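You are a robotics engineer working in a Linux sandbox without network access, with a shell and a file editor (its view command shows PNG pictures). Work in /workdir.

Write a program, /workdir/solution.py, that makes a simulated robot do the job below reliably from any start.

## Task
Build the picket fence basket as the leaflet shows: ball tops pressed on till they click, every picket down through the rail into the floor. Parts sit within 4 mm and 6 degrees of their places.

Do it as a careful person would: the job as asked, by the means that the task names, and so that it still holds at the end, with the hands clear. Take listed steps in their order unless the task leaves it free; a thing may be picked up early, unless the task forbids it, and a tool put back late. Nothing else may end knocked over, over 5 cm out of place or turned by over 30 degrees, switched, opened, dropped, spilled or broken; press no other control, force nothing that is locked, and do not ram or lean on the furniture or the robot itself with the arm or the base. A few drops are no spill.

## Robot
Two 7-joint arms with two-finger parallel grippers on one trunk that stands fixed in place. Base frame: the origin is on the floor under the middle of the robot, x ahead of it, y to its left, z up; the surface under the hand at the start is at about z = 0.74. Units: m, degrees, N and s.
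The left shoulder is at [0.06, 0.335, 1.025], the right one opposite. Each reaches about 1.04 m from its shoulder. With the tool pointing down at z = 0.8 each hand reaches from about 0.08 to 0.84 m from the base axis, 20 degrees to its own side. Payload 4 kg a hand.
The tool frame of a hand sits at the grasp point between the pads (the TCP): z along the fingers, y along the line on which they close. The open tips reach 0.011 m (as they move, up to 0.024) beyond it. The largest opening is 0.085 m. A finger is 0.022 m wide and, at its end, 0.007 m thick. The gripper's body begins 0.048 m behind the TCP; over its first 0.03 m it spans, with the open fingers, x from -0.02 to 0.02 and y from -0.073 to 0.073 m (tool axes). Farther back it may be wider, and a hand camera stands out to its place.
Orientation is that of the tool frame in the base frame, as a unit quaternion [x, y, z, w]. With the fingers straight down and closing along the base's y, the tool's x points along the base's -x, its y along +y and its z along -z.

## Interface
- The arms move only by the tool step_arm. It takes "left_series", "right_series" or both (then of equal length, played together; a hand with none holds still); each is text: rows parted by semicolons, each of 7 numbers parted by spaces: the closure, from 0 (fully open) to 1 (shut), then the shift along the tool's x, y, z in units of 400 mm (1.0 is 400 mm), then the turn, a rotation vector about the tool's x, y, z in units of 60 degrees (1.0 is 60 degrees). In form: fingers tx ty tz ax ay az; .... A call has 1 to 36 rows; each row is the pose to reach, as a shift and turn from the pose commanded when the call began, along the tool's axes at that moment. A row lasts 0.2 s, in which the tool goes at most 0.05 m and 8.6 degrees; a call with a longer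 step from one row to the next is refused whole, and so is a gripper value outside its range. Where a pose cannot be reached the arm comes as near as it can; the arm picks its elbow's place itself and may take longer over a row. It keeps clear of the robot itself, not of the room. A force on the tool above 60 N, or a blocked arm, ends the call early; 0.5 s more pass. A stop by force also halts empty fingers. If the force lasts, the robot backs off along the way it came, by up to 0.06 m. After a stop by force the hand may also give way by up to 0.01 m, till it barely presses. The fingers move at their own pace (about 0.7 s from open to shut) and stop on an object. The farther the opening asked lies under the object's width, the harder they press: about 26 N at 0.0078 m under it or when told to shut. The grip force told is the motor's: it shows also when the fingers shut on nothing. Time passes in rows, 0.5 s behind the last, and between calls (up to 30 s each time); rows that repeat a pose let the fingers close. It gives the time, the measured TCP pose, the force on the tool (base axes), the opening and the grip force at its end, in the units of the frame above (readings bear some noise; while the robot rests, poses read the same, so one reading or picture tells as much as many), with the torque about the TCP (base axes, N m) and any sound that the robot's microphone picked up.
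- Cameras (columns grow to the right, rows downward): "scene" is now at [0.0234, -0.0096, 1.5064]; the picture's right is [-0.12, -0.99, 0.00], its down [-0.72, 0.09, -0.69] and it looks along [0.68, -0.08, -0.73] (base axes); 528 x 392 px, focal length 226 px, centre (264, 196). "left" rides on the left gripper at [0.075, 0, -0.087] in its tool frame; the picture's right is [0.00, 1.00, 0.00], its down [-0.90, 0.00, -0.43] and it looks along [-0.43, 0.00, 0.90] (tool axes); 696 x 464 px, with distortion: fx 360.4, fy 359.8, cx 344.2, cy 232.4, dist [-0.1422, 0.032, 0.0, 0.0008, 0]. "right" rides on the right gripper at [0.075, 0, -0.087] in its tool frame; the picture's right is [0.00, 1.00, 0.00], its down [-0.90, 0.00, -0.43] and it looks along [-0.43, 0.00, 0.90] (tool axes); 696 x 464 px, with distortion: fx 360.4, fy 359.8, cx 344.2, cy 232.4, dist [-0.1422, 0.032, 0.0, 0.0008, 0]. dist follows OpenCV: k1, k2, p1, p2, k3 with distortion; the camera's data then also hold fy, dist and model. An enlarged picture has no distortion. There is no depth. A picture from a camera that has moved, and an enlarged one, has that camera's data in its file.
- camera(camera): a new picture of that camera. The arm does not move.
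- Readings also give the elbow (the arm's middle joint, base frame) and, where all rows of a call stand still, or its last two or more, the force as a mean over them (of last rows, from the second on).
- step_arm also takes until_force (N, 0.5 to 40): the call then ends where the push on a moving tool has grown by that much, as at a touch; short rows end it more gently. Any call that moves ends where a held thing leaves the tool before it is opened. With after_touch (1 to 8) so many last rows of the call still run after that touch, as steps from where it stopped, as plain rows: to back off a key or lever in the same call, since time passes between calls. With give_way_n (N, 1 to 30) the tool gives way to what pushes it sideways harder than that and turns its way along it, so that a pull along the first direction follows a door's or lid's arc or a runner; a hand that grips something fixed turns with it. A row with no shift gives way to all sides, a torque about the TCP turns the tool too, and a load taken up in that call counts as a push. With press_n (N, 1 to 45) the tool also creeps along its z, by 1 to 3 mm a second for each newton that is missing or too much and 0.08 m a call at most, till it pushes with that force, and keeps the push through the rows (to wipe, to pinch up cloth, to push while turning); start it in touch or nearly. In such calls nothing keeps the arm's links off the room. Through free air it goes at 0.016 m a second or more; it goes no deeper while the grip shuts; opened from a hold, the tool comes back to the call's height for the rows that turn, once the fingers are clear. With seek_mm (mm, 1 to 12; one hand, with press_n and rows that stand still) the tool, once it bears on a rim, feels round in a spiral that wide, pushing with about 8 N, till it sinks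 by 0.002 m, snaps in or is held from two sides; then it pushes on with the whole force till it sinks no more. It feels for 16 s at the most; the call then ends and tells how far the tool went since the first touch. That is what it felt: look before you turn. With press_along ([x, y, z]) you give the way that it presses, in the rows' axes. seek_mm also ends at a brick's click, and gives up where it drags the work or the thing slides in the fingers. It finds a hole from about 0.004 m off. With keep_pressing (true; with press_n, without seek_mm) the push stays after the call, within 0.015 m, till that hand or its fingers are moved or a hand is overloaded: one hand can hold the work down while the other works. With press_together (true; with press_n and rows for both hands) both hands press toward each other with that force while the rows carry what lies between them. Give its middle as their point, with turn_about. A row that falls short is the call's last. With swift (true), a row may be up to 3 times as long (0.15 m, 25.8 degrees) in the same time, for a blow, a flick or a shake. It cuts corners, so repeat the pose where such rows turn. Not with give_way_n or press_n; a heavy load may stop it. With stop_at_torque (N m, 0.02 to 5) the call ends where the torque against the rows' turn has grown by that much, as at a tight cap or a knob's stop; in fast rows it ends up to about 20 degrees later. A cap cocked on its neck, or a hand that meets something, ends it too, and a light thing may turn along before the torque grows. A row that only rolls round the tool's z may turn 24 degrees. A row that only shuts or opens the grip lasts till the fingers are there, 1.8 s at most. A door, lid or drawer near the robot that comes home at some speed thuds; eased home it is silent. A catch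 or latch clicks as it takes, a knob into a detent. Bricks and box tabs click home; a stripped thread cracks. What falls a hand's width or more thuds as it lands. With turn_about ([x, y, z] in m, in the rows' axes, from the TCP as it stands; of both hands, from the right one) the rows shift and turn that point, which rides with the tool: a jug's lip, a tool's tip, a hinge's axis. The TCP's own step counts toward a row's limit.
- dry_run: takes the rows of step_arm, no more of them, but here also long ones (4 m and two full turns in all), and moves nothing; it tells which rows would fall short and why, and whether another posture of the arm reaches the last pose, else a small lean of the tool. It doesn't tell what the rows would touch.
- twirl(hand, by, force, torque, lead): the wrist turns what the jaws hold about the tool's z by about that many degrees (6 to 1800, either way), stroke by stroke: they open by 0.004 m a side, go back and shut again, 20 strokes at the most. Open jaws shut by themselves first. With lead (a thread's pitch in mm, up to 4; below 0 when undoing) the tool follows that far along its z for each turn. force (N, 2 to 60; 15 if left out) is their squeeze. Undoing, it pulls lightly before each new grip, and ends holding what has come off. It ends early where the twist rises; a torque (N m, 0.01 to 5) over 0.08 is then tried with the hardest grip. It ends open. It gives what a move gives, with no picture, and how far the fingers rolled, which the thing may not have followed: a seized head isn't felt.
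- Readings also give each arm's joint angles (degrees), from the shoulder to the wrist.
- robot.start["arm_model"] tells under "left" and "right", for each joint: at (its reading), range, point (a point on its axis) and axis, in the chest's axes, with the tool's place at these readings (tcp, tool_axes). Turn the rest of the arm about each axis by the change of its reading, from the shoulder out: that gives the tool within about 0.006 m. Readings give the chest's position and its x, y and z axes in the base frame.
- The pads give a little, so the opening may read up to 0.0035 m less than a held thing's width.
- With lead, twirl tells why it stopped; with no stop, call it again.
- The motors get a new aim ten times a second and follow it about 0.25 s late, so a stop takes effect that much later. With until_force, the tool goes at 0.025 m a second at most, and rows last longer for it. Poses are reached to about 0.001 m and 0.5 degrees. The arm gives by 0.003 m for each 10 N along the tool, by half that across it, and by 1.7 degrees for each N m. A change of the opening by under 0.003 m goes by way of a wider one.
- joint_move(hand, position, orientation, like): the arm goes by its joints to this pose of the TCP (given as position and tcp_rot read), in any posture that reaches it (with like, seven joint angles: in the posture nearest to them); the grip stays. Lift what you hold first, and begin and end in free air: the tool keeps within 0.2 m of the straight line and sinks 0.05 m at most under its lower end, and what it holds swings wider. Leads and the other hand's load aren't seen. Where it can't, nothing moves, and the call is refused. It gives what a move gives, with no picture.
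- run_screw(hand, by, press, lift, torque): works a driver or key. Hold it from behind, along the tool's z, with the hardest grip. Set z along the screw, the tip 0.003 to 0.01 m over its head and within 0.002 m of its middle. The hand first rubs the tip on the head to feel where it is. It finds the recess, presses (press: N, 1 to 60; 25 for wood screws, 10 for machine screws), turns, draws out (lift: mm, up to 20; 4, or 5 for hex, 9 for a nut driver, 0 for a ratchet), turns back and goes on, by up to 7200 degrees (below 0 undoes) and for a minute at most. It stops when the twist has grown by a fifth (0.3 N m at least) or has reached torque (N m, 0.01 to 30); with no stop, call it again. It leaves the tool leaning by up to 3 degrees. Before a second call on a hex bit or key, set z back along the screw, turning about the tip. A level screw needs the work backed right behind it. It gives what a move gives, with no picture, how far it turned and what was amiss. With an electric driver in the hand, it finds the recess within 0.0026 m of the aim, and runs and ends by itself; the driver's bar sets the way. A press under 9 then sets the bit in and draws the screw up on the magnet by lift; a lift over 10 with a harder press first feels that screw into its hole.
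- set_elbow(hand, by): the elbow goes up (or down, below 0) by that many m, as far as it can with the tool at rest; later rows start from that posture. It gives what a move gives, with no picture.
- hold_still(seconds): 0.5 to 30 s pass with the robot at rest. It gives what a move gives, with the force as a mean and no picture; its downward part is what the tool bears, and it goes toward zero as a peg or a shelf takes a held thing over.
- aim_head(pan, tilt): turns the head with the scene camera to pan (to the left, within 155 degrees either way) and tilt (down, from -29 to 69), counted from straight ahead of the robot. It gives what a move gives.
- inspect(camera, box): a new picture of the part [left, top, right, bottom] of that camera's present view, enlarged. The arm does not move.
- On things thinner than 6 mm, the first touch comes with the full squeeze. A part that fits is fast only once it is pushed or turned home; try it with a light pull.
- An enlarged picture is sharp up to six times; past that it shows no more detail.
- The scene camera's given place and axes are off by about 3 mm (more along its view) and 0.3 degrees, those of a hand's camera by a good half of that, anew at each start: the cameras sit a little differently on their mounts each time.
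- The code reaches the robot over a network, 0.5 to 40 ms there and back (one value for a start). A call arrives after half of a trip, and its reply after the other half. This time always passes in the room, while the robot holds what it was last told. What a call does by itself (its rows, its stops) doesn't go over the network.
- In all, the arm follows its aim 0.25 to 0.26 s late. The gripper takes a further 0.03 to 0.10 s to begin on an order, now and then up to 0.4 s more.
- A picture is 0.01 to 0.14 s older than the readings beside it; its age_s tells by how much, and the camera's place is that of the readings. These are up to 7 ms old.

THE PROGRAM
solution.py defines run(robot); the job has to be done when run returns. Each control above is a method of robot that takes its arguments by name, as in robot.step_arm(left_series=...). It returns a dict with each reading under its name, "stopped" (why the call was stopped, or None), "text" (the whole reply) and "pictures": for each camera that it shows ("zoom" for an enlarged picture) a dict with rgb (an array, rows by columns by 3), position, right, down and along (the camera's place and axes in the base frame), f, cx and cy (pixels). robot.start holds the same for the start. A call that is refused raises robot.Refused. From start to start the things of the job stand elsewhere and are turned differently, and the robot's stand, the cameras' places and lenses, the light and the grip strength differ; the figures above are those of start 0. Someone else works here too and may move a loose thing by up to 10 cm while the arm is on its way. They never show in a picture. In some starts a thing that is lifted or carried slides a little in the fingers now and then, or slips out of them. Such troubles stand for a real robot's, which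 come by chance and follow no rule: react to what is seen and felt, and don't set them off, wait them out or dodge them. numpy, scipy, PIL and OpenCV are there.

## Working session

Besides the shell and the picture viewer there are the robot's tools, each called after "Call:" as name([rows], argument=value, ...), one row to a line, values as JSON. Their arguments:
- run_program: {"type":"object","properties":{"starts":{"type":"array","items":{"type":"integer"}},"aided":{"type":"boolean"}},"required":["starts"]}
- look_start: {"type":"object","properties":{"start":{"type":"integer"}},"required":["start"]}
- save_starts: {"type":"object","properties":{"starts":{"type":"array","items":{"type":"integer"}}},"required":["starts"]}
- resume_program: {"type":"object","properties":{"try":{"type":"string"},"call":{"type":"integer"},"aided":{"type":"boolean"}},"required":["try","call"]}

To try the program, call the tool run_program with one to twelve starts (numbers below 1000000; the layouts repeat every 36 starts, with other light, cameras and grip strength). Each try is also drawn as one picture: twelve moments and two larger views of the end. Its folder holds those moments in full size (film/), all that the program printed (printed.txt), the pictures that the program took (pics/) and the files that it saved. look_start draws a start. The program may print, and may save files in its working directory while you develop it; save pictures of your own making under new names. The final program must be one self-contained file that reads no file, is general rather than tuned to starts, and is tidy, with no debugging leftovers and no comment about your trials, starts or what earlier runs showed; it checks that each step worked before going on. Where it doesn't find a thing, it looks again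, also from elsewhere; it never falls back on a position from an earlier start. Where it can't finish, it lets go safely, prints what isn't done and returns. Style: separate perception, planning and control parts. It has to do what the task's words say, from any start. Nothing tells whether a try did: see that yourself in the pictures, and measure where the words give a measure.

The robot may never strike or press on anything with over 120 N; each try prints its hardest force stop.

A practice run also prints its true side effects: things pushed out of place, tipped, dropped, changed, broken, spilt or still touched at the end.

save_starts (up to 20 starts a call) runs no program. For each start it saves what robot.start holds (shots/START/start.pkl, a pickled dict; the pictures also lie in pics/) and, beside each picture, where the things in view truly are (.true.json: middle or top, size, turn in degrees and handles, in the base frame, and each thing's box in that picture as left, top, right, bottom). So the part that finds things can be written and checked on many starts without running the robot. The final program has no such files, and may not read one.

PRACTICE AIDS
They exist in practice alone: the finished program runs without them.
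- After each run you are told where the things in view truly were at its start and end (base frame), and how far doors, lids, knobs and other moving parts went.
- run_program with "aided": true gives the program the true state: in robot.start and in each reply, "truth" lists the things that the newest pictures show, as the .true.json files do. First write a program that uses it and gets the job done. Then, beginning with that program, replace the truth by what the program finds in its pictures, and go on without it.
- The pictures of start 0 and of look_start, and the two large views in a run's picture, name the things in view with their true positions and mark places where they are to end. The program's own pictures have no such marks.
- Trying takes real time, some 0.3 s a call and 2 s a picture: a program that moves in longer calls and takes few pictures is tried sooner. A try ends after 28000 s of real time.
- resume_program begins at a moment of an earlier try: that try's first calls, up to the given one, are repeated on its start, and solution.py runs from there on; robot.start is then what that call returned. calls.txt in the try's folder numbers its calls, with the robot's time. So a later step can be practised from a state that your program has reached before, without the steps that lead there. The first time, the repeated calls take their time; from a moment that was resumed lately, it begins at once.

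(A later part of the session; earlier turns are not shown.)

```bash
cd /workdir; cat src/65_scout.py
```

```text
# ----------------------------------------------------------------------------------------------
# The job
# ----------------------------------------------------------------------------------------------

class Scout:
    """Takes the cameras to where they see the things, and keeps the bench's record up to date."""

    def __init__(self, robot, bench, mover):
        self.robot, self.bench, self.mover = robot, bench, mover
        self.head, self.surveyed = Camera(robot, "scene"), False

    def survey(self):
        bench = self.bench
        tray = find_kit(self.head.last)
        for hand in self.mover.hands.values():
            hand.arm.bench = shift(0.5, 0.1, 0.77) if tray is None else tray
            hand.go(raised(hand.aim, max(1.05 - origin(hand.aim)[2], 0)))
            hand.swing_to(hand.arm.rest, hand.arm.joints(hand.arm.rest))
        view, bench.kit = self.find_tray()
        for arm in self.mover.arms:
            arm.bench = bench.kit
        self.head.gain = colour_gain(view, bench.kit)
        bench.leaflet = find_leaflet(view, bench.kit)
        bench.parts = [Part(HEART, bench.pose_of(place)) for place in holders(PICKET) + holders(POST)]
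        self.calibrate()
        self.mover.park()
        bench.leaflet = find_leaflet(self.head.picture(), bench.kit)
        sockets = np.array([bench.pose_of(place) for place in holders(PICKET)])
        colours = picket_colours([self.head.zoom(origin(sockets) + 0.1 * EZ, 0.05)], sockets)
        bench.parts = (
            [Part(place.shape, bench.pose_of(place), place=place) for place in holders(POST) + holders(RAIL)]
            + [Part(HEART if colour == "red" else PICKET, bench.pose_of(place), colour, place=place)
               for place, colour in zip(holders(PICKET), colours)]
            + [Part(BALL, sockets[4], state="lost") for _ in HOLES])
        self.surveyed = True

    def find_tray(self):
        for pan, tilt in ((0, 55), (20, 50), (-20, 50), (0, 40), (0, 66)):
            self.robot.aim_head(pan=pan, tilt=tilt)
            view = self.head.picture()
            kit = find_kit(view)
            if kit is not None:
                return view, kit
        raise Setback("the kit's tray is nowhere to be seen")

    def calibrate(self):
        bench = self.bench
        views = {"scene": [self.basket_view()]}
        for side, hand in self.mover.hands.items():
            views[side] = []
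            for yaw in (180, 110, 40):
                self.mover.look(hand, origin(bench.kit), 0.29,
                                [(SIDES[side] * (yaw + off), abs(off) / 10) for off in range(-30, 31, 15)], 0.05)
                view = hand.camera.picture()
                if not views[side]:
                    bench.kit, _ = fit_outline([view], bench.kit, floor_outline, [0.02, 0.02, 0, 0, 0, 3],
                                               (0.016, 0.008, 0.004, 0.002))
                    hand.camera.gain = colour_gain(view, bench.kit)
                views[side].append(view)
        bench.kit, seats, used = calibrate(views, bench.kit)
        for camera in (self.head, *(hand.camera for hand in self.mover.hands.values())):
            camera.seat = seats[camera.name]
        log("kit", mm(origin(bench.kit)), yaw_of(bench.kit), used)

    def screened(self, view, *without):
        """The view with what the known things and the hands hide in it."""
        bench = self.bench
        clouds = [part.points for part in bench.standing(*without)] + [carry(bench.kit, tray_points(0.004))]
        clouds += [carry(hand.pose, hand_points(round(hand.width, 3))) for hand in self.mover.hands.values()]
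        return view.screened_by(np.concatenate(clouds))

    def basket_view(self, heights=(0,)):
        self.mover.park()
        return self.head.zoom(carry(self.bench.kit, [(x, y, z) for x, y in HOLES for z in heights]), 0.03)

    def check_tray(self):
        """Measures the tray's place anew, and searches for it if it is far from where it was."""
        bench = self.bench
        for _ in range(2):
            kit, share = fit_outline([self.screened(self.basket_view())], bench.kit, floor_outline,
                                     [0.01, 0.01, 0, 0, 0, 2], (0.008, 0.004, 0.002, 0.001))
            log("TRAY", mm(origin(kit) - origin(bench.kit)), "%.2f %.2f" % (yaw_of(kit) - yaw_of(bench.kit), share))
            if share > 0.45:
                distance, angle = gap(kit, bench.kit)
                if distance > 0.0005 or angle > 0.25:
                    bench.move_kit(kit)
                break
            kit = find_kit(self.head.picture())
            if kit is None or gap(kit, bench.kit)[0] < 0.007:
                break
            bench.move_kit(kit)
        bench.shaken = False

    def overviews(self):
        self.mover.park()
        return [self.head.zoom(carry(self.bench.kit, [(x, y + dy, 0) for x in (-0.3, 0.25) for dy in (-0.3, 0.3)]), 0)
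                for y in (-0.25, 0.25)]

    def top_views(self, near):
        """Views down on the parts of the bench that the head sees badly, from the nearest on."""
        kit = self.bench.kit
        targets = carry(kit, [(x, y, MAT_Z) for x, y in (
            (-0.005, -0.25), (-0.095, -0.25), (0.09, -0.25), (-0.08, 0.26), (0.12, 0), (0, 0), (0.08, 0.3), (-0.15, 0),
            (0, 0.14), (0, -0.13))])
        yaws = [(yaw_of(kit) + yaw, 0 if yaw % 180 == 90 else 3) for yaw in range(0, 360, 45)]
        for target in sorted(targets, key=lambda target: np.linalg.norm(target - near)):
            hand = self.mover.nearest_hand(target)
            self.mover.look(hand, target, 0.35, yaws, 0)
            yield [hand.camera.picture()]

    def find_balls(self):
        bench = self.bench
        balls = [part for part in bench.parts if part.shape is BALL]
        lost = [ball for ball in balls if ball.state == "lost"]
        for views in itertools.chain([self.overviews()], self.top_views(lost[0].middle)):
            known = [origin(ball.pose) for ball in balls if ball not in lost]
            spots = [spot for view in views for spot in spot_balls(view, bench.kit, bench.leaflet, known)]
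            for place, share in sorted(spots, key=lambda spot: (spot[1] < 0.5, -spot[0][1])):
                if all(np.linalg.norm(other - place) > 0.028 for other in known):
                    pose = self.examine_ball(place)
                    log("spot", mm(place), share, None if pose is None else (mm(carry(inverse(bench.kit), origin(pose))), tilt_of(pose)))
                    if pose is not None and all(np.linalg.norm(other - origin(pose)) > 0.015 for other in known):
                        lost.pop().put(pose)
                        known.append(origin(pose))
                    if not lost:
                        return
        for ball in lost:
            ball.state = "missing"

    def examine_ball(self, place):
        hand = self.mover.nearest_hand(place)
        self.mover.look(hand, place, 0.28)
        views = [hand.camera.zoom(place, 0.035)]
        pose = measure_ball(views, place)
        if pose is None:
            return None
        self.mover.travel(hand, shift(0.06 * np.sign(hand.arm.shoulder[1] - place[1]) * axis(self.bench.kit, 1)) @ hand.aim)
        views.append(hand.camera.zoom(origin(pose), 0.035))
        pose = measure_ball(views, origin(pose))
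        return None if pose is None else measure_ball(views, origin(self.bench.resting(pose)), height_known=True)

    def views_round(self, part, target, close_on=None):
        """Slanting views of a place from the head and from a hand, enlarged if there are points to close in on."""
        self.mover.park()
        views = [self.screened(self.head.zoom(target, 0.2) if close_on is None else self.head.zoom(close_on, 0.02), part)]
        hand = self.mover.nearest_hand(target)
        for azimuth in (60, 180, 300):
            self.mover.look(hand, target, 0.34, sight=axis(turn(azimuth * EZ) @ turn(152 * EY), 2))
            views.append(self.screened(hand.camera.picture() if close_on is None else hand.camera.zoom(close_on, 0.02), part))
        return views

    def find_part(self, part):
        """Searches for a post, a picket or the rail, from where it was last known outward."""
        bench = self.bench
        regions = carry(bench.kit, [(x, y, 0.02) for x in (-0.13, 0.07) for y in (-0.28, 0, 0.28)])
        last, tried = part.middle * (1, 1, 0) + regions[0] * EZ, []
        guesses = [part.pose] + [bench.pose_of(place) for place in holders(part.shape) + bench.open_places()
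                                 if place.shape is part.shape and bench.has_room_for(part, bench.pose_of(place))]

        def sightings():
            doubtful = []
            for target in [last] + sorted(regions, key=lambda region: np.linalg.norm(region - last)):
                fits = self.search_round(part, target, guesses)
                yield from [pose for vote, pose in fits if vote > 0.22][:3]
                doubtful += fits
            yield from [pose for _, pose in sorted(doubtful, key=lambda fit: -fit[0])][:12]

        for pose in sightings():
            ends = ends_of(part.shape, pose)
            if all(np.abs(ends - other).max() > 0.004 for other in tried):
                tried.append(ends)
                if self.examine_part(part, pose):
                    return
        part.state = "missing"

    def search_round(self, part, target, guesses):
        """Poses that a lost part may have round a place, best first, each with its vote."""
        bench, views = self.bench, self.views_round(part, target)
        for view in views if bench.leaflet is not None else ():
            view.blank_out(carry(bench.leaflet, leaflet_points(0.02)))
        clues = [Clues(view, known_outline(bench.kit, bench.solids(part), view.eye), part.paint) for view in views]
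        fits = search_part(clues, part.shape, bench.relief(part), guesses)
        log("SEARCH", part, [("%.2f" % vote, *mm(carry(inverse(bench.kit) @ pose, part.shape.middle)).astype(int).tolist(), round(tilt_of(pose))) for vote, pose in fits[:3]])
        return [(vote, pose) for vote, pose in fits if vote > 0.1 and bench.has_room_for(part, pose)]

    def examine_part(self, part, pose):
        """Measures a post, a picket or the rail at about this pose. Tells whether it is there."""
        part.put(pose, "unsure")
        views = self.views_round(part, part.middle, part.points)
        pose, share = measure_part(views, part.shape, pose)
        painted = painted_share(views, part.shape, pose, part.paint)
        log("EXAMINE", part, mm(carry(inverse(self.bench.kit) @ pose, part.shape.middle)), "tilt %.1f slant %.2f share %.2f paint %.2f" % (tilt_of(pose), pose[2, 1], share, painted))
        if share > 0.55 and painted > 0.75 and self.bench.has_room_for(part, pose):
            self.bench.settle(part, pose)
        else:
            part.state = "lost"
        return part.state == "known"

    def refresh(self):
        """Measures what may have moved, and searches for what is lost."""
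        if not self.surveyed:
            self.survey()
        if self.bench.shaken:
            self.check_tray()
        for part in self.bench.parts:
            if part.state == "unsure" and part.shape is BALL:
                pose = self.examine_ball(origin(part.pose))
                part.put(part.pose, "lost") if pose is None else part.put(pose)
            elif part.state == "unsure":
                self.examine_part(part, part.pose)
        for part in self.bench.parts:
            if part.state == "lost":
                self.find_balls() if part.shape is BALL else self.find_part(part)

    def check_rail(self, hand, rail):
        """Makes sure that the rail lies level on the posts' shoulders."""
        self.mover.look(hand, rail.middle, 0.27)
        pose, share = fit_outline([self.screened(hand.camera.picture(), rail)], rail.pose, rail_outline,
                                  [0.003, 0.003, 0.01, 5, 5, 2], (0.005, 0.003, 0.002, 0.001))
        proud = carry(pose, [(x, y, 0) for x, y in HOLES])[:, 2] - origin(rail.pose)[2]
        log("RAILCHECK", mm(proud), mm(origin(pose) - origin(rail.pose)), share)
        if share < 0.5 or proud.max() > 0.005:
            rail.put(rail.pose, "unsure")
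            raise Setback("the rail is not down on the posts")

    def confirm(self, hand, part):
        """Looks at a part from the hand that is about to take it. Gives how far it is off its known place."""
        if part.shape is BALL:
            seen = measure_ball([hand.camera.zoom(origin(part.pose), 0.035)], origin(part.pose), height_known=True)
        elif part.shape is RAIL:
            seen, share = fit_outline([self.screened(hand.camera.picture(), part)], part.pose, rail_outline,
                                      [0.01, 0.01, 0, 0, 0, 2], (0.006, 0.003, 0.0015))
            log("rail share", share)
            seen = seen if share > 0.35 else None
        else:
            return 0 * EZ
        log("again", part, None if seen is None else (mm(origin(seen) - origin(part.pose)), tilt_of(seen)))
        if seen is None or np.linalg.norm(origin(seen) - origin(part.pose)) > 0.004:
            part.put(part.pose, "unsure")
            raise Setback(f"the {part} is no longer where it was")
        return origin(seen) - origin(part.pose)
```

```bash
cd /workdir; cat src/70_job.py; cat dev/build.sh; cat dev/debug.py dev/dropper.py dev/collect.py
```

```text
def pecks(reach):
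    """Sideways offsets at which to try a hole, in rings up to this reach."""
    for ring, radius in enumerate(np.arange(0.001, reach + 1e-6, 0.001)):
        yield 0 * EZ
        count = 4 + 2 * ring
        yield from (radius * axis(turn(360 * (i // 2 / count + i % 2 / 2) * EZ), 0) for i in range(count))


class Fitter:
    """Takes parts up, feels them into their holes and sets them down."""

    def __init__(self, bench, mover, scout):
        self.bench, self.mover, self.scout = bench, mover, scout

    def pick(self, part, stance):
        hand, grasp = self.mover.hands[stance.side], stance.grasp
        hand.opening = grasp.opening
        self.mover.travel(hand, raised(shift(stance.way_out) @ stance.tool, 0.04))
        tool = shift(self.scout.confirm(hand, part) / 2) @ stance.tool
        door = shift(stance.way_out) @ tool
        grasps, part.failed_grasps = part.failed_grasps, part.failed_grasps + (grasp,)
        self.reach(hand, tool, door)
        hand.set_opening(0)
        if not grasp.has_caught(hand.width):
            hand.set_opening(grasp.opening)
            part.put(part.pose, "unsure")
            raise Setback(f"the fingers missed the {part}")
        part.failed_grasps = grasps
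        hand.part, hand.grasp, hand.hold = part, grasp, inverse(grasp.tool)
        hand.hold[[0, 2], 3] += origin(inverse(hand.pose) @ tool)[[0, 2]]
        for other in self.bench.strays_over(part, part.pose):
            other.put(other.pose, "unsure")
        if hand.door is not None:
            hand.rise(0.002)
            hand.withdraw()
        hand.rise(0.03)
        return hand

    def reach(self, hand, tool, door):
        """Feels down to the door and from there on to the tool pose."""
        clear = hand.feel(raised(door, 0.012), 0.005)
        if clear and gap(door, tool)[0] > 0.001:
            clear, hand.door = hand.feel(door, 0.003), door
        for _ in range(2):
            if clear and gap(hand.pose, tool)[0] > 0.0015:
                clear = hand.feel(tool, 0.003)
        if gap(hand.pose, tool)[0] > 0.003:
            raise Setback("the hand met something on its way")

    def hand_over(self, giver, transfer):
        """Passes the held part to the other hand, and gives that hand."""
        taker, grasp = self.mover.hands[transfer.put.side], transfer.put.grasp
        self.mover.travel(giver, transfer.offer)
        pose = giver.pose @ giver.hold @ transfer.spin
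        door = pose @ shift(0, 0, 0.08) @ grasp.tool
        taker.opening = grasp.opening
        self.mover.travel(taker, shift(0.08 * taker.arm.sign * EY) @ door, alone=False)
        taker.go(door, 0.02)
        taker.door = door
        taker.feel(pose @ grasp.tool, 0.005, 4)
        taker.set_opening(0)
        log("HANDOVER", mm(origin(inverse(pose @ grasp.tool) @ taker.pose)), taker.width)
        if not grasp.has_caught(taker.width) or gap(taker.pose, pose @ grasp.tool)[0] > 0.01:
            taker.set_opening(grasp.opening)
            raise Setback(f"the other hand missed the {giver.part}")
        taker.part, taker.grasp, taker.hold, taker.door = giver.part, grasp, inverse(grasp.tool), None
        taker.hold[[0, 2], 3] += origin(inverse(taker.pose) @ pose @ grasp.tool)[[0, 2]]
        giver.part, giver.door = None, giver.aim @ shift(0, 0, -0.05)
        giver.set_opening(giver.grasp.width + 0.016)
        return taker

    def height_over(self, hand, pose):
        return origin(hand.pose @ hand.hold)[2] - origin(pose)[2]

    def insert(self, hand, pose, mouths):
        """Lowers the held part through its holes to this pose. Gives how far short of it the hand stopped."""
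        self.mover.travel(hand, raised(pose, mouths[0] + 0.03) @ inverse(hand.hold))
        for reach in (0.001, 0.003):
            for offset in pecks(reach):
                short = self.lower(hand, pose @ shift(offset), mouths)
                log("PECK", mm(offset), "short", mm(short))
                if short < mouths[-1] - 0.0055:
                    return short
                self.bench.shaken |= offset.any()
                hand.rise(0.005)
            self.gauge(hand, raised(pose, mouths[0]))
        raise Setback(f"the {hand.part} doesn't go in")

    def lower(self, hand, pose, mouths):
        height = origin(hand.aim @ hand.hold)[2] - origin(pose)[2]
        stops = [(mouth + above, step) for mouth in mouths for above, step in ((0.004, 0.005), (-0.007, 0.002))]
        stops[-1] = (-0.006, 0.002)
        for level, step in [(height, 0.004)] * bool(gap(hand.aim @ hand.hold, raised(pose, height))[0] > 0.0005) + [
                stop for stop in stops if stop[0] < height - 0.002]:
            if not hand.feel(raised(pose, level) @ inverse(hand.hold), step, 6) and level < height:
                break
        return self.height_over(hand, pose)

    def gauge(self, hand, entry):
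        """Touches the rim beside a hole with the held part, to learn how far it has slid in the fingers."""
        beside = entry @ shift(0.007, 0, 0)
        for pose in (raised(entry, 0.028), raised(beside, 0.028)):
            hand.go(pose @ inverse(hand.hold), 0.012)
        if not hand.feel(raised(beside, -0.008) @ inverse(hand.hold), 0.002, 3):
            slide = self.height_over(hand, beside)
            log("GAUGE", mm(slide))
            hand.hold = inverse(hand.pose) @ raised(hand.pose @ hand.hold, -slide)
        hand.rise(0.008)

    def set_down(self, hand, pose):
        tool = pose @ inverse(hand.hold)
        self.mover.travel(hand, raised(tool, 0.03))
        if hand.feel(raised(tool, 0.012), 0.004, 4):
            hand.feel(raised(tool, -0.010), 0.002, 4)

    def release(self, hand, pose, state, place=None):
        if origin(hand.pose)[2] - origin(hand.aim)[2] > 0.001:
            hand.rise(origin(hand.pose)[2] - origin(hand.aim)[2])
        part, hand.part = hand.part, None
        part.put(pose, state, place)
        hand.set_opening(hand.grasp.opening)
        hand.rise(0.04)

    def let_go(self, hand):
        """Lowers the held part as it hangs, where it came from, till it touches something, and leaves it there."""
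        self.mover.travel(hand, shift((hand.part.middle - origin(hand.aim)) * (1, 1, 0)) @ hand.aim)
        hand.feel(raised(hand.aim, TABLE_HEIGHT - origin(hand.aim)[2]), 0.004, 3)
        self.release(hand, hand.pose @ hand.hold, "lost")

    def press(self, hand, part, force):
        """Presses a part home with the shut fingertips. Gives how far its top then stands too high."""
        top = carry(part.pose, part.shape.top * EZ)
        tool = pressing_pose(hand.arm, self.bench.relief(part), hand.aim, top)
        if tool is None:
            raise Setback(f"no fingertip reaches the top of the {part}")
        self.mover.travel(hand, raised(tool, 0.03))
        hand.set_opening(0)
        hand.feel(raised(tool, 0.004), 0.003, force)
        hand.feel(raised(tool, -0.014), 0.002, force)
        proud = origin(hand.pose)[2] - origin(tool)[2]
        log("PRESS", part, mm(proud))
        hand.rise(0.02)
        return proud

    def put(self, hand, pose, place):
        """Takes the held part to a place and makes sure that it sits there."""
        part, snaps = hand.part, hand.snaps
        if not place.mouths:
            self.set_down(hand, pose)
            steady = part.shape is BALL and tilt_of(pose) < 5 and tilt_of(part.pose) < 5
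            return self.release(hand, pose, "known" if steady else "unsure")
        short = self.insert(hand, pose, place.mouths)
        if part.shape is BALL and hand.snaps == snaps:
            hand.feel(raised(hand.aim, -0.012), 0.002, 16)
        log("PUT", part, place.step, mm(short), mm(self.height_over(hand, pose)), hand.snaps - snaps)
        self.release(hand, pose, "known", place)
        if part.shape is RAIL:
            self.scout.check_rail(hand, part)
        elif hand.snaps == snaps if part.shape is BALL else short > 0.003:
            part.put(pose, "unsure")
            if abs(self.press(hand, part, 30 if part.shape is BALL else 6)) > 0.003:
                raise Setback(f"the {part} is not home")
            part.put(pose, place=place)

    def push(self, hand, part, stroke):
        """Feels for the ground behind a part and pushes it along."""
        self.mover.travel(hand, raised(stroke.start, 0.03))
        part.state, self.bench.shaken = "unsure", True
        ground = raised(stroke.start, -PUSHING_HEIGHT)
        touched = not (hand.feel(raised(ground, 0.026), 0.005, 3) and hand.feel(raised(ground, -0.005), 0.002, 3))
        early = origin(hand.pose)[2] - origin(ground)[2] if touched else 0
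        log("pusher early", mm(early), touched)
        if early < 0.024:
            hand.go(raised(stroke.start, early), 0.004)
            hand.feel(shift(stroke.push) @ hand.aim, 0.005, 3)
            part.put(shift((origin(hand.aim) - origin(stroke.start)) * (1, 1, 0)) @ part.pose, "unsure")
            hand.feel(shift(-0.008 * unit(stroke.push)) @ hand.aim)

    def carry_out(self, plan):
        plan.part.attempts += 1
        log("PLAN", describe(plan))
        if plan.transfer:
            hand = self.pick(plan.part, plan.transfer.pick)
            if plan.transfer.offer is not None:
                hand = self.hand_over(hand, plan.transfer)
            self.put(hand, plan.transfer.put.pose, plan.place)
        elif plan.picket:
            hand = self.pick(plan.picket, plan.pick)
            self.push(hand, plan.part, plan.stroke)
            self.put(hand, plan.pick.pose, plan.picket.place)
        else:
            hand = self.mover.hands[plan.stroke.side]
            hand.opening = 0
            self.push(hand, plan.part, plan.stroke)


class Job:
    """Works through the leaflet. After each setback it looks again and carries on from what it sees."""

    MOST_ATTEMPTS, MOST_SETBACKS = 12, 20

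    def __init__(self, robot):
        self.bench = Bench()
        self.mover = Mover(robot, self.bench)
        self.scout = Scout(robot, self.bench, self.mover)
        self.fitter = Fitter(self.bench, self.mover, self.scout)
        self.planner = Planner(self.bench, self.mover.arms, self.mover.side_costs)

    def put_aside(self, hand, places):
        """Puts what a hand holds at the first of these places that it can get to."""
        bench, part = self.bench, hand.part
        for place in bench.free(places, part):
            puts = stances([hand.arm], bench.relief(part), part.shape, bench.pose_of(place), grasps=[hand.grasp])
            if puts:
                roll = hand.arm.joints(hand.aim)[6]
                put = min(puts[hand.side, hand.grasp], key=lambda put: put.cost + abs(put.roll - roll) / 120)
                return self.fitter.put(hand, put.pose, place)

    def recover(self):
        """Gets the hands clear and empty after a setback."""
        self.bench.shaken = True
        for hand in self.mover.working[-1:]:
            with suppress(Setback):
                hand.withdraw()
                lift = self.bench.relief(hand.part).lift(hand.aim, hand.body)
                hand.feel(raised(hand.aim, np.clip(lift, 0, 0.05)), 0.005, 15)
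        for hand in self.mover.hands.values():
            for places_for in (holders, beds, open_spots):
                with suppress(Setback):
                    if hand.part:
                        self.scout.check_tray()
                        self.put_aside(hand, places_for(hand.part.shape))
            with suppress(Setback):
                if hand.part:
                    self.fitter.let_go(hand)

    def places_for(self, part, step):
        return [place for place in self.bench.open_places()
                if (place.step, place.shape, place.colour) == (step, part.shape, part.colour)
                and not self.bench.strays_over(part, self.bench.pose_of(place))]

    def plans(self):
        """What could be done next, in the order of preference. Nothing goes on before posts and rail stand."""
        bench, planner = self.bench, self.planner
        steps = sorted({place.step for place in bench.open_places()})
        parts = [part for part in bench.standing() if not part.fitted and part.attempts < self.MOST_ATTEMPTS]
        for part in sorted(parts, key=lambda part: part.shape is BALL):
            if not (part.place or part.vetted):
                if part.shape is not BALL or (steps[0] < 4 and planner.is_awkward(part)):
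                    yield planner.retrieve(part, self.places_for(part, steps[0]))
                part.vetted = True
        for step in steps[:1] if steps and steps[0] < 4 else steps:
            due, hard = {part: self.places_for(part, step) for part in parts}, []
            for place in bench.open_places():
                hard.append(cheapest(planner.fit(part, place) for part in parts if place in due[part]))
                if hard[-1].cost < planner.EASY:
                    yield hard[-1]
            yield cheapest(hard + [planner.retrieve(part, due[part]) for part in parts if due[part] and not part.place])

    def advance(self):
        """Does the one thing that is due next. Tells whether there was any that could be done."""
        self.scout.refresh()
        plan = next((plan for plan in self.plans() if np.isfinite(plan.cost)), None)
        if plan:
            self.fitter.carry_out(plan)
        return plan is not None

    def work(self):
        """Goes on as long as something can be done."""
        for _ in range(self.MOST_SETBACKS):
            try:
                while self.advance():
                    pass
                return self.mover.park()
            except Setback as setback:
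                print(f"Setback: {setback}.")
                self.recover()

    def build(self):
        for _ in range(2):
            self.work()
            for part in self.bench.parts:
                part.state = "lost" if part.state == "missing" else part.state
        self.scout.basket_view((0, 0.14))
        for place in self.bench.open_places():
            print(f"Not done: the {place}.")


def run(robot):
    Job(robot).build()
#!/bin/bash
# usage: build.sh [extra files...]
cd /workdir; cat src/*.py "$@" > solution.py; python -c "import ast;ast.parse(open('solution.py').read())" && wc -l solution.py


# ---- development wrapper ----
import builtins as _b, time as _t, pickle as _p, traceback as _tb
np.set_printoptions(suppress=True, linewidth=220, precision=4)
_log = open('log.txt', 'w')
def log(*a): _b.print(*a, file=_log, flush=True)
def mm(v): return np.round(np.asarray(v) * 1000, 1)
_STD = ('time_s', 'left_', 'right_', 'chest', 'head', 'left joints', 'right joints')
class _Spy:
    def __init__(s, robot): s._r = robot; s.n = 0; s.truth = robot.start.get('truth'); s.last = robot.start; s.t0 = _t.time()
    def __getattr__(s, name):
        f = getattr(s._r, name)
        if name in ('start', 'Refused'): return f
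        def call(**kw):
            try: r = f(**kw)
            except s._r.Refused as e:
                s.n += 1; log('  #%d REFUSED' % s.n, name, e); raise
            s.n += 1
            if 'truth' in r: s.truth = r['truth']
            side = kw.get('hand') or ('left' if 'left_series' in kw else 'right' if 'right_series' in kw else None)
            if side and side + '_position' in r:
                s.last = r
                rows = kw.get(side + '_series', '').count(';') + 1
                log('  #%d %.0fs/%.0fs %s %s%d' % (s.n, r['time_s'], _t.time() - s.t0, side[0], name[:1], rows), mm(r[side + '_position']), 'F', r[side + '_ft_force'], 'T', r[side + '_ft_torque'], 'w%.1f' % (r[side + '_grip_width'] * 1000),
                    'q', np.round(r[side + '_joint angles']).astype(int), {k: v for k, v in kw.items() if k in ('until_force', 'press_n', 'seek_mm')} or '',
                    ' | '.join(l.replace('the force on the tool changed by as much as was asked; the commanded pose now lies on the row\'s line, as far along as the tool got','TOUCH')[:150] for l in r['text'].split('\n') if not l.startswith(_STD)))
                for h in _HOOKS: h(side, r)
            elif name in ('camera', 'inspect'): log('  #%d' % s.n, name, kw)
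            else: log('  #%d' % s.n, name, kw)
            return r
        return call
_HOOKS = []
def dump(name, *things):
    _p.dump(things, open('%03d_%s.pkl' % (SPY.n, name), 'wb'))
_run = run
def run(robot):
    global SPY
    SPY = _Spy(robot)
    try: _run(SPY)
    except Exception:
        log(_tb.format_exc()); _b.print(_tb.format_exc()[-100:])
        SPY.camera(camera='scene'); SPY.camera(camera='left'); SPY.camera(camera='right')
def print(*a):
    log('PRINT', *a)
_init = Job.__init__
def _job_init(self, robot):
    global JOB
    JOB = self; _init(self, robot)
Job.__init__ = _job_init
def _track(side, r):
    hand = JOB.mover.hands[side]
    if hand.part and r.get('truth'):
        pose = shift(r[side + '_position']); pose[:3, :3] = Rotation.from_quat(r[side + '_tcp_rot']).as_matrix()
        s = hand.part.shape; c = carry(pose @ hand.hold, (s.foot + s.top) / 2 * EZ)
        t = min(r['truth'], key=lambda t: np.linalg.norm(t['centre'] - c) + (0 if s.name.split()[-1] in t['name'] else 1))
        d = pose[:3, :3].T @ (t['centre'] - c)
        if np.linalg.norm(d) < 0.06 or s is not BALL:
            log('        TRUE', t['name'], mm(d), 'base', mm(t['centre'] - c), 'tilt', t['tilt'], 'yaw', t['yaw'], 'model', round(tilt_of(pose @ hand.hold), 1), round(yaw_of(pose @ hand.hold), 1))
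        if 0.005 < np.linalg.norm(d) < 0.03: log('SLIDE', s.name, mm(d), mm(t['centre'] - c), t['tilt'])
_HOOKS.append(_track)

def describe(plan):
    if not np.isfinite(plan.cost): return 'NO WAY'
    if plan.stroke: return '%s %.1f PUSH %s %s with %s lean %.0f' % (plan.part, plan.cost, plan.stroke.side, mm(plan.stroke.push), plan.picket, 180 - tilt_of(plan.stroke.start))
    T = plan.transfer
    return '%s %.1f %s%s -> %s step %d tilt %.0f; %.1f+%.1f lean %.0f %.0f g %s way %s' % (plan.part, plan.cost, T.pick.side, ' HANDOVER' * (T.offer is not None), mm(origin(plan.place.pose)[:2]), plan.place.step, tilt_of(plan.place.pose), T.pick.cost, T.put.cost, 180 - tilt_of(T.pick.tool), 180 - tilt_of(T.put.tool), mm(carry(T.pick.grasp.tool, FINGERTIP * EZ)), mm(T.pick.way_out) if T.pick.way_out.any() else 0)
# ---- deliberate drops, to get pictures of fallen parts ----
_rng = np.random.default_rng()
DROP = dict(row=None, odds={})
_travel, _step = Mover.travel, Hand.follow
def _travel2(self, hand, pose, alone=True):
    DROP['arm'] = bool(hand.part) and alone and _rng.random() < DROP['odds'].get(hand.part.shape, 0) and not getattr(hand.part, 'dropped', 0)
    try: _travel(self, hand, pose, alone)
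    finally: DROP['arm'] = False
Mover.travel = _travel2
_get = _Spy.__getattr__
def _get2(s, name):
    f = _get(s, name)
    if name != 'step_arm': return f
    def call(**kw):
        key = [k for k in kw if k.endswith('series')][0]; rows = kw[key].split('; ')
        if not DROP.get('arm') or len(rows) < 6: return f(**kw)
        DROP['arm'] = False; hand = JOB.mover.hands[key.split('_')[0]]; hand.part.dropped = 1
        k = min(int(_rng.uniform(-0.05, 1.05) * len(rows)), len(rows) - 2); k = max(k, 0); c = '%.5f' % (1 - (hand.width + 0.004) / FULL_OPENING)
        log('DROPPING', hand.part, k, len(rows))
        kw[key] = '; '.join(rows[:k] + [c + r[r.index(' '):] for r in rows[k:k + 2]])
        r0 = f(**kw)
        h = 0.11 if r0[key.split('_')[0] + '_position'][2] < 0.99 else 0.0
        up = ' '.join('%.4f' % x for x in Rotation.from_quat(r0[key.split('_')[0] + '_tcp_rot']).as_matrix()[2] * h); r = f(**{key: f'{c} {up} 0 0 0; {c} {up} 0 0 0; 1 {up} 0 0 0; 1 {up} 0 0 0; 1 {up} 0 0 0'}); r['stopped'] = 'dropped'
        return r
    return call
_Spy.__getattr__ = _get2
def state(part):
    b = JOB.bench
    return dict(kit=b.kit, leaflet=b.leaflet, shape=part.shape.name, colour=part.colour, part=part.pose, truth=SPY.truth,
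                hands={s: (h.pose, h.width, h.joints) for s, h in JOB.mover.hands.items()},
                parts=[(p.shape.name, p.pose, p.colour, p.fitted) for p in b.standing(part)],
                cams={c.name: (c.seat, c.gain, c.offset) for c in [JOB.scout.head] + [h.camera for h in JOB.mover.hands.values()]})
_run0 = _run
def _run(robot):
    DROP['odds'] = {POST: 0.15, RAIL: 0.3, PICKET: 0.2, HEART: 0.4, BALL: 0.2}
    _run0(robot)
def state(part):
    b = JOB.bench
    return dict(kit=b.kit, leaflet=b.leaflet, shape=part.shape.name, colour=part.colour, part=part.pose, truth=SPY.truth,
                hands={s: (h.pose, h.width, h.joints) for s, h in JOB.mover.hands.items()},
                parts=[(p.shape.name, p.pose, p.colour, None if p.place is None else p.place.step) for p in b.standing(part)],
                cams={c.name: (c.seat, c.gain, c.offset) for c in [JOB.scout.head] + [h.camera for h in JOB.mover.hands.values()]})
SHOTS = []
_develop, _screened, _round, _examine, _rearrange = Camera.develop, Scout.screened, Scout.views_round, Scout.examine_part, Planner.retrieve
def _develop2(self, picture):
    v = _develop(self, picture); v.name = self.name; return v
def _screened2(self, view, *without):
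    if without: SHOTS.append((SPY.n, view.name, state(without[0])))
    return _screened(self, view, *without)
def true_of(part):
    others = [p.middle for p in JOB.bench.standing(part)]
    cands = [t for s in SHOTS[-4:] for t in s[2]['truth'] or () if part.shape.name.split()[-1] in t['name']]
    return max(cands, key=lambda t: min(np.linalg.norm(t['centre'] - o) for o in others), default=None)
def _round2(self, part, target, close_on=None):
    SHOTS.clear(); views = _round(self, part, target, close_on); t = true_of(part)
    dump('wide' if close_on is None else 'close', list(SHOTS), t)
    if t: log('FELL', part, mm(carry(inverse(self.bench.kit), t['centre'])), t['tilt'], t['yaw'], t['foot_top_z'])
    return views
def _rearrange2(self, part, places):
    dump('plan', state(part)); return _rearrange(self, part, places)
Camera.develop, Scout.screened, Scout.views_round, Planner.retrieve = _develop2, _screened2, _round2, _rearrange2
```

```bash
cd /workdir; for k in post ball picket; do echo == $k; wc -l /tmp/r_$k.txt; grep -c "NO WAY" /tmp/r_$k.txt; done; head -c 2500 /tmp/r_post.txt; cat dev/t_rand.py; ls runs 2>/dev/null | tail -20; ls
```

```text
== post
104 /tmp/r_post.txt
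0
== ball
159 /tmp/r_ball.txt
6
== picket
151 /tmp/r_picket.txt
12
== post 0 lay 30 done 2 [-177, -122, -11, 218, 90]
    post 5.2 left HANDOVER -> [-64. -88.] step 2 tilt 0; 1.7+0.4 lean 15 15 g [ 0.   4.7 29.3] way 0
== post 1 lay 17 done 2 [-59, 123, -11, 194, 90]
    post 16.8 PUSH left [-19.9  -2.    0. ] with None lean 0
    post 15.8 right -> [-64.  88.] step 2 tilt 0; 8.2+4.7 lean 45 45 g [ 0.   0.3 77.6] way 0
   27s
== post 2 lay 30 done 1 [-172, -4, -11, 54, 90]
    post 6.1 left HANDOVER -> [64. 88.] step 2 tilt 0; 1.0+0.8 lean 0 22 g [ 0.   7.5 27. ] way 0
== post 3 lay 29 done 0 [28, 247, -11, 316, 90]
    post 6.5 left HANDOVER -> [ 64. -88.] step 2 tilt 0; 1.3+0.8 lean 0 22 g [-0.  -7.5 42. ] way 0
== post 4 lay 26 done 3 [-134, 271, 13, 172, 90]
    post 5.7 left HANDOVER -> [-64.  88.] step 2 tilt 0; 1.7+0.1 lean 15 8 g [ 0.   4.7 29.3] way 0
== post 5 lay 24 done 3 [-25, 1, 9, 147, 90]
    post 4.8 left HANDOVER -> [-64.  88.] step 2 tilt 0; 1.3+0.1 lean 0 8 g [ 0.   7.5 27. ] way 0
== post 6 lay 16 done 2 [-72, 42, 9, 243, 90]
    post 6.1 left HANDOVER -> [-64. -88.] step 2 tilt 0; 2.6+0.4 lean 15 15 g [ 0.   4.7 29.3] way 0
== post 7 lay 34 done 2 [58, -26, 9, 2, 90]
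    post 6.5 left HANDOVER -> [-64. -88.] step 2 tilt 0; 1.4+0.1 lean 15 8 g [-0.  -4.7 29.3] way 0
== post 8 lay 25 done 1 [-71, -81, 9, 93, 90]
    post 9.5 right HANDOVER -> [64. 88.] step 2 tilt 0; 2.6+4.1 lean 15 8 g [-0.  -4.7 39.7] way 0
== post 9 lay 15 done 3 [104, -118, -11, 23, 90]
    post 14.6 right HANDOVER -> [-64.  88.] step 2 tilt 0; 6.8+4.1 lean 21 8 g [-0.  -0.2 55.7] way 0
== post 10 lay 27 done 3 [-92, 316, -11, 102, 90]
    post 13.6 left HANDOVER -> [-64.  88.] step 2 tilt 0; 10.6+0.1 lean 33 8 g [ 0.   2.5 22.5] way 0
== post 11 lay 4 done 0 [-148, 306, 13, 184, 90]
    post 26.8 PUSH left [10.  -0.7  0. ] with None lean 15
    post 6.6 left HANDOVER -> [ 64. -88.] step 2 tilt 0; 2.6+0.1 lean 15 8 g [ 0.   4.7 29.3] way 0
== post 12 lay 22 done 1 [-129, -48, -11, 241, 90]
    post 6.5 right HANDOVER -> [64. 88.] step 2 tilt 0; 1.3+0.8 lean 0 22 g [ 0.   7.5 42. ] way 0
== post 13 lay 32 done 3 [70, -10, 9, 221, 90]
    post 9.3 left HANDOVER -> [-64.  88.] step 2 tilt 0; 2.6+4.1 lean 15 8 g [ 0.   4.7 39.7] way 0
== post 14 lay 5 done 3 [-14, 64, 9, 55, 90]
    post 5.4 left HANDOVER -> [-64.  88.] step 2 tilt 0; 1.0+0.1 lean 0 8 g [ 0.   7.5 27. ] way 0
== post 15 lay 33 done 2 [-2, -16, 9, 242, 90]
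    post 4.0 left HANDOVER -> [-64. -88.] step 2 tilt 0; 1.0+0.1 lean 0 8 g [-0.  -7.5 27. ] way 0
== post 16 lay 1import sys
a=sys.argv[1:]; sys.argv=sys.argv[:1]
__name__='x'
exec(open('/workdir/dev/t_plan.py').read())
def case(kind,seed):
    rng=np.random.default_rng(seed); shape={'post':POST,'picket':PICKET,'ball':BALL}[kind]; lay=int(rng.integers(36))
    done={POST:rng.integers(0,4),BALL:rng.integers(5,9),PICKET:rng.integers(9,19)}[shape]
    if done==18: shape=HEART
    job=world(true_kit(lay),B[lay][0] if lay in B else None,done); b=job.bench
    if shape is BALL: b.parts.append(Part(BALL,np.eye(4)))
    col=b.places[done].colour
    part=b.loose(shape,col)[0]; relief=b.relief(part)
    while True:
        x=rng.uniform(-190,130); y={POST:rng.uniform(-130,330),BALL:rng.uniform(-250,250)}.get(shape,rng.uniform(-330,130))
        g=(relief.ground_at(carry(b.kit,(x/1e3,y/1e3,0)))-.772)*1e3
        aa=(x,y,g+{POST:9,BALL:12}.get(shape,2.6),rng.uniform(0,360),81.6 if shape is BALL else 90)
        pose=b.kit@lie(shape,*aa); P=carry(pose,shape_points(shape,0.002))
        if (P[:,2]>relief.ground_at(P)-0.001).all() and relief.tree.query(P)[0].min()>0.0015 and (shape is not BALL or np.ptp(relief.ground_at(origin(pose)+edge_circle(0*EZ,.004,1)[:,0]))==0): break
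    part.put(pose); print('==',kind,seed,'lay',lay,'done',done,np.round(aa).astype(int).tolist(),flush=True)
    return job,part
if a:
  for seed in (range(int(a[1]),int(a[2])) if len(a)==3 and int(a[2])-int(a[1])>20 else map(int,a[1:])):
    solve(*case(a[0],seed))
014_start2
015_start1
015_start13
015_start14
016_start16
016_start17
016_start18
016_start19
016_start21
016_start22
016_start23
016_start24
017_start16
017_start25
017_start26
017_start28
017_start32
017_start33
017_start34
017_start35
dev
pics
runs
shots
solution.py
src
src_v1
start0
```

```bash
cd /workdir; cat dev/story.sh dev/calls.sh dev/sum.sh dev/ed.py dev/lint.py dev/pics.py; cat dev/t_f0.py dev/t_st.py
```

```text
#!/bin/bash
# story.sh RUN START [width]: drops and recoveries only
f=/workdir/runs/$1_start$2/log.txt; echo "## $2"
awk '/^  #/{n=$1} /PLAN|DROPPING|FELL|SEARCH|EXAMINE|PRINT|pusher|REFUSED|Error|^spot|PRESS|GAUGE|leant/{ if(/FELL/&&s[$0]++)next; print n, $0}' $f | sed 's/np.float64//; s/array//g; s/PRINT Setback: /!! /; s/ picket//; s/  */ /g; s/ g \[[^]]*\]//; s/ way 0//' | awk '/DROPPING|!!|PRINT/{f=2} /HANDOVER|PUSH|step 0/{f=f>1?f:1} f>0{if(!(/slipped/&&d))print; d=/DROPPING/; if(/PLAN/&&!/step 0|PUSH/)f--}' | cut -c1-${3:-115}
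#!/bin/bash
# calls.sh RUN START FROM TO
awk -v a=$3 -v b=$4 '/^  #/{n=substr($1,2)+0} n>=a&&n<=b' /workdir/runs/$1_start$2/log.txt | sed -E "s/ [0-9]+s\/[0-9]+s//; s/ T \[[^]]*\]//; s/ q \[[^]]*\]//; s/\{'until_force': ([0-9]+)\}/u\1/; s/ +/ /g; s/\((right|left) hand\)//; s/fence //; s/ base \[[^]]*\]//" | cut -c1-${5:-130}
#!/bin/bash
# short summary of runs: sum.sh 012
for d in /workdir/runs/$1_start*; do echo "## $(basename $d)"; grep -h "${2:-PUT\|Error\|Setback\|REPOST\|leant\|REFUSED\|PRINT\|pushed\|stroke\|out of reach\|left the}" $d/log.txt | cut -c1-${3:-150}; done
class Ed:
    def __init__(s,f): s.f='/workdir/src/'+f; s.s=open(s.f).read()
    def rep(s,a,b):
        assert s.s.count(a)==1,(s.s.count(a),a); s.s=s.s.replace(a,b); return s.save()
    def cut(s,a,b,new):
        i=s.s.index(a); j=len(s.s) if b is None else s.s.index(b,i); s.s=s.s[:i]+new+s.s[j:]; return s.save()
    def save(s): open(s.f,'w').write(s.s); return s
import ast,builtins,glob,re,sys
src=''.join(open(f).read() for f in sorted(glob.glob('/workdir/src/*.py'))) if len(sys.argv)<2 else open(sys.argv[1]).read()
t=ast.parse(src); stored=set(dir(builtins)); loaded=set(); attrs=set(); defs=[]
for n in ast.walk(t):
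    if isinstance(n,ast.Name): (loaded if isinstance(n.ctx,ast.Load) else stored).add(n.id)
    if isinstance(n,ast.arg): stored.add(n.arg)
    if isinstance(n,(ast.FunctionDef,ast.ClassDef)): stored.add(n.name); defs.append(n.name)
    if isinstance(n,ast.alias): stored.add(n.asname or n.name)
    if isinstance(n,ast.ExceptHandler): stored.add(n.name)
    if isinstance(n,ast.Attribute): attrs.add(n.attr)
print('undefined',loaded-stored); print('unused',[d for d in stored-set(dir(builtins)) if d and d not in loaded|attrs and not d.startswith('_')])
print('long',[(i+1,len(l)) for i,l in enumerate(src.split('\n')) if len(l)>120 and 'log(' not in l])
import sys; a=sys.argv[1:]
exec(open('/workdir/dev/lib.py').read())
ims=[]
for s in a[1:]:
    run,ns=s.split(':'); R=runpics('/workdir/runs/'+run)
    for n in ns.split(','):
        lo,hi=(map(int,n.split('-')) if '-' in n else (int(n),int(n)))
        for k in [k for k in R if lo<=k<=hi]:
            im=cv2.resize(cv2.imread(R[k]),(1600//int(a[0]),1066//int(a[0])),interpolation=cv2.INTER_AREA); cv2.putText(im,run[9:]+':%d'%k,(4,16),0,.55,(0,255,0),2); ims.append(im)
tile(ims,int(a[0]))
exec(open('/workdir/dev/lib.py').read())
def rounds(pat,kind='wide'):
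    "name, screened views, state, truth"
    for f in sorted(glob.glob(f'/workdir/runs/{pat}_{kind}.pkl')):
        run=f.rsplit('/',1)[0]; R=runpics(run); sh,t=pickle.load(open(f,'rb')); views=[]
        for n,c,st in sh:
            v=View(load(R[n]),*st['cams'][c])
            v.screened_by(np.concatenate([carry(p,shape_points(SH[s],0.004)) for s,p,*_ in st['parts']]+[carry(st['kit'],tray_points(0.004))]+[carry(h[0],hand_points(round(h[1],3))) for h in st['hands'].values()]))
            views.append(v)
        yield f[14:],views,sh[0][2],t
def bench_of(st):
    b=Bench(); b.kit,b.leaflet=st['kit'],st['leaflet']
    for n,p,c,step in st['parts']:
        part=Part(SH[n],p,c); b.parts.append(part)
        if step is not None: part.place=min([q for q in (b.places if step else holders(part.shape)) if q.shape is part.shape],key=lambda q:gap(b.pose_of(q),p)[0])
    part=Part(SH[st['shape']],st['part'],st['colour'],'lost'); b.parts.append(part)
    return b,part
def bgr(v): return np.clip(v.rgb[:,:,::-1],0,255).astype('u1').copy()
if __name__=='__main__':
    ims=[]
    for pat in sys.argv[1:]:
      for name,views,st,t in rounds(pat):
        print(name,t); b,part=bench_of(st)
        for v in views:
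            c=Clues(v,known_outline(b.kit,b.solids(part),v.eye),part.paint)
            im=bgr(v); cv2.polylines(im,list(c.edges.astype('i4')),False,(0,0,255),2); u=v.project(np.array(t['centre'])); cv2.circle(im,u.astype(int),5,(0,255,0),1); ims.append(cv2.resize(im,(420,280),interpolation=cv2.INTER_AREA))
    tile(ims,4)
import sys
a=sys.argv[1:]; sys.argv=sys.argv[:1]
__name__='x'
exec(open('/workdir/dev/t_plan.py').read())
for pat in a:
  for f in sorted(glob.glob(f'/workdir/runs/{pat}_plan.pkl')):
    st,=pickle.load(open(f,'rb')); job,part=from_state(st); b=job.bench
    print(f[14:],part,mm(carry(inverse(b.kit),ends_of(part.shape,part.pose))).tolist() if part.shape is not BALL else mm(carry(inverse(b.kit),part.middle)),[(str(p),mm(carry(inverse(b.kit),p.middle)).round().tolist()) for p in b.strays(part)])
    relief=b.relief(part); picks=job.planner.picks(part,relief,part.pose); print('picks',len(picks),sorted(round(float(cheapest(v).cost),1) for v in picks.values())[:6],'ways',len(ways_out(relief,part.shape,part.pose)))
    solve(job,part)
```

```bash
cd /workdir; cat dev/lib.py; ls runs/017_start33 | head -20; dev/story.sh 017 33 130 | head -60; grep -n "TRAY" runs/017_start33/log.txt | head -20
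```

```text
import glob,sys
sys.path.insert(0,'/workdir/dev')
for _f in sorted(glob.glob('/workdir/src/*.py')): exec(compile(open(_f).read(),_f,'exec'))
from u import load,shots,ortho
import pickle,json,time
np.set_printoptions(suppress=True,linewidth=200,precision=3)
def true_kit(s):
    T=[t for f in glob.glob(f'/workdir/shots/{s%36}/pics/*.true.json') for t in json.load(open(f))['things'] if t['name']=='fence rail'][0]
    return shift(T['centre'][0]-.02,T['centre'][1]-.25,.772)
def tile(ims,n,f='/workdir/dev/a.png'):
    H=max(i.shape[0] for i in ims);W=max(i.shape[1] for i in ims);o=[]
    for i in ims:
        c=np.zeros((H,W,3),'u1');c[:i.shape[0],:i.shape[1]]=i;o.append(c)
    while len(o)%n:o.append(o[0]*0)
    cv2.imwrite(f,np.vstack([np.hstack(o[i:i+n]) for i in range(0,len(o),n)]))
def runpics(run):
    "call number -> picture file"
    calls=[int(l.split()[0]) for l in open(run+'/calls.txt') if l.split()[-1] in('camera','inspect')]
    fs=sorted([f for f in glob.glob(run+'/pics/*.png') if '/000_' not in f],key=lambda f:int(f.split('/')[-1].split('_')[0]))
    return dict(zip(calls,fs))
def draw(v,pts,col=(0,255,0),im=None):
    if im is None: im=np.clip(v.rgb[:,:,::-1],0,255).astype('u1').copy()
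    for u in v.project(pts):
        if abs(u).max()<5000: cv2.circle(im,(int(u[0]*16),int(u[1]*16)),14,col,-1,cv2.LINE_AA,4)
    return im
def mm(v): return np.round(np.asarray(v)*1000,1)
SH={s.name:s for s in (POST,BALL,PICKET,HEART,RAIL)}
def truth_near(d,shape,c):
    return min(d['truth'],key=lambda t: np.linalg.norm(t['centre']-c)+(0 if shape.name.split()[-1] in t['name'] else 1))

def log(*a): pass

def describe(plan):
    if not np.isfinite(plan.cost): return 'NO WAY'
    if plan.stroke: return '%s %.1f PUSH %s %s with %s lean %.0f' % (plan.part, plan.cost, plan.stroke.side, mm(plan.stroke.push), plan.picket, 180 - tilt_of(plan.stroke.start))
    T = plan.transfer
    return '%s %.1f %s%s -> %s step %d tilt %.0f; %.1f+%.1f lean %.0f %.0f g %s way %s' % (plan.part, plan.cost, T.pick.side, ' HANDOVER' * (T.offer is not None), mm(origin(plan.place.pose)[:2]), plan.place.step, tilt_of(plan.place.pose), T.pick.cost, T.put.cost, 180 - tilt_of(T.pick.tool), 180 - tilt_of(T.put.tool), mm(carry(T.pick.grasp.tool, FINGERTIP * EZ)), mm(T.pick.way_out) if T.pick.way_out.any() else 0)
043_plan.pkl
065_plan.pkl
105_wide.pkl
114_close.pkl
114_plan.pkl
162_wide.pkl
171_close.pkl
171_plan.pkl
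551_wide.pkl
561_close.pkl
561_plan.pkl
567_plan.pkl
572_plan.pkl
577_plan.pkl
851_plan.pkl
898_wide.pkl
calls.txt
film
film.png
log.txt
## 33
#43 PLAN ball top 26.3 PUSH right [ 3.9 29.7 0. ] with pink lean 16
#51 pusher early -0.1 True
#65 PLAN ball top 6.8 right -> [-145. 0.] step 0 tilt 0; 2.5+1.3 lean 22 22
#76 PLAN post 1.0 left -> [ 64. -88.] step 2 tilt 0; 0.0+0.0 lean 0 0
#93 DROPPING post 3 15
#105 FELL post [-69.4 323.6 6. ] 68 -88.0 [0.747, 0.81]
#105 SEARCH post [('0.46', -68, 324, 6, 68), ('0.46', -66, 324, 6, 69), ('0.45', -66, 324, 7, 69)]
#114 EXAMINE post [-68.8 324.3 5.9] tilt 68.0 slant 0.87 share 0.94 paint 1.00
#114 PLAN post 8.2 left -> [64. 88.] step 2 tilt 0; 2.1+4.9 lean 23 45
#124 PLAN post 0.0 left -> [-64. -88.] step 2 tilt 0; 0.0+0.0 lean 0 0
#150 DROPPING rail 11 13
#162 FELL rail [ 0. -1.9 86. ] 0 -93.0 [0.854, 0.862]
#162 SEARCH rail [('0.68', 0, -1, 85, 0), ('0.68', 0, -1, 85, 0), ('0.68', 0, -1, 86, 0)]
#171 EXAMINE rail [-0.2 -1.2 85.8] tilt 0.1 slant 0.00 share 0.93 paint 1.00
#171 PLAN rail 0.0 left -> [0. 0.] step 3 tilt 0; 0.0+0.0 lean 0 0
#184 PLAN ball top 0.6 left -> [ 64. -88.] step 4 tilt 0; 0.1+0.4 lean 8 8
#276 !! the hand met something on its way.
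#279 PLAN ball top 10.5 right -> [-64. 88.] step 4 tilt 0; 6.6+2.9 lean 8 8
#290 PLAN white 2.4 right -> [21. 88.] step 5 tilt 0; 0.1+1.3 lean 8 8
#292 !! the hand met something on its way.
#295 PLAN white 3.5 right -> [21. 88.] step 5 tilt 0; 0.1+1.3 lean 8 8
#297 !! the hand met something on its way.
#300 PLAN white 3.5 right -> [21. 88.] step 5 tilt 0; 0.1+1.3 lean 8 8
#302 !! the hand met something on its way.
#305 PLAN white 3.9 right -> [21. 88.] step 5 tilt 0; 0.4+1.3 lean 8 8
#307 !! the hand met something on its way.
#310 PLAN white 3.9 right -> [21. 88.] step 5 tilt 0; 0.1+2.2 lean 8 8
#322 PLAN white 2.1 right -> [-21. 88.] step 5 tilt 0; 0.0+1.3 lean 0 0
#406 !! the hand met something on its way.
#409 PLAN white 2.6 right -> [64. 0.] step 5 tilt 0; 0.3+1.2 lean 0 0
#434 GAUGE 0.5
#502 GAUGE -0.1
#503 !! the white doesn't go in.
#533 PLAN white 2.2 right -> [64. 0.] step 5 tilt 0; 0.0+1.2 lean 0 0
#538 DROPPING white 0 17
#551 FELL white [-109.4 -219.7 6. ] 90 -86.0 [0.776, 0.781]
#551 SEARCH white [('0.44', -108, -218, 7, 90), ('0.43', -108, -218, 8, 91), ('0.43', -108, -219, 8, 89)]
#561 EXAMINE white [-108.6 -219.3 5.7] tilt 90.4 slant 0.00 share 0.73 paint 0.90
#561 PLAN white 14.0 right HANDOVER -> [64. 0.] step 5 tilt 0; 8.3+1.2 lean 0 0 way [-10.6 10.6 3. ]
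#563 !! the hand met something on its way.
#567 PLAN white 15.0 right HANDOVER -> [64. 0.] step 5 tilt 0; 9.3+1.2 lean 0 0 way [-10.6 10.6 3. ]
#569 !! the hand met something on its way.
#572 PLAN white 17.0 right HANDOVER -> [64. 0.] step 5 tilt 0; 11.3+1.2 lean 0 0 way [-10.6 10.6 3. ]
#574 !! the hand met something on its way.
#577 PLAN white 2.7 right -> [64. 0.] step 5 tilt 0; 0.3+1.2 lean 0 0
#579 !! the hand met something on its way.
#582 PLAN white 3.2 right -> [64. 0.] step 5 tilt 0; 0.4+1.6 lean 15 15
#584 !! the hand met something on its way.
#587 PLAN white 3.3 right -> [64. 0.] step 5 tilt 0; 0.1+2.2 lean 8 8
#589 !! the hand met something on its way.
#592 PLAN white 3.5 right -> [64. 0.] step 5 tilt 0; 0.7+1.6 lean 15 15
#594 !! the hand met something on its way.
#597 PLAN white 4.1 right -> [64. 0.] step 5 tilt 0; 0.4+2.4 lean 15 15
#599 !! the hand met something on its way.
#602 PLAN white 4.1 right -> [64. 0.] step 5 tilt 0; 0.4+2.5 lean 8 8
#604 !! the hand met something on its way.
#607 PLAN white 4.3 right -> [64. 0.] step 5 tilt 0; 1.0+2.0 lean 22 22
#609 !! the hand met something on its way.
#612 PLAN white 4.4 right -> [64. 0.] step 5 tilt 0; 0.7+2.4 lean 15 15
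83:TRAY [-0.  0.  0.] -0.03 0.92
140:TRAY [ 0.3 -0.1  0. ] 0.08 0.91
232:TRAY [-4.4 -4.5  0. ] -3.87 0.62
401:TRAY [-1.5 -1.3  0. ] 1.88 0.85
412:TRAY [ 0. -0.  0.] -0.02 0.91
435:TRAY [-0.  -0.1  0. ] -0.02 0.91
443:TRAY [-0.  -0.1  0. ] -0.02 0.91
451:TRAY [-0.  -0.1  0. ] -0.02 0.91
459:TRAY [-0.  -0.1  0. ] -0.02 0.91
660:TRAY [-1.9 -0.5  0. ] -0.94 0.90
668:TRAY [-0.  0.  0.] -0.00 0.95
978:TRAY [-3.5 -1.3  0. ] -0.49 0.88
1059:TRAY [0. 0. 0.] 0.01 0.94
1077:TRAY [0.1 0.  0. ] 0.01 0.95
1109:TRAY [ 0. -0.  0.] 0.01 0.95
1117:TRAY [0.1 0.  0. ] 0.01 0.95
1125:TRAY [0.1 0.  0. ] 0.02 0.95
1133:TRAY [0.1 0.  0. ] 0.02 0.95
1141:TRAY [0. 0. 0.] 0.01 0.94
1149:TRAY [0.1 0.  0. ] 0.01 0.94
```

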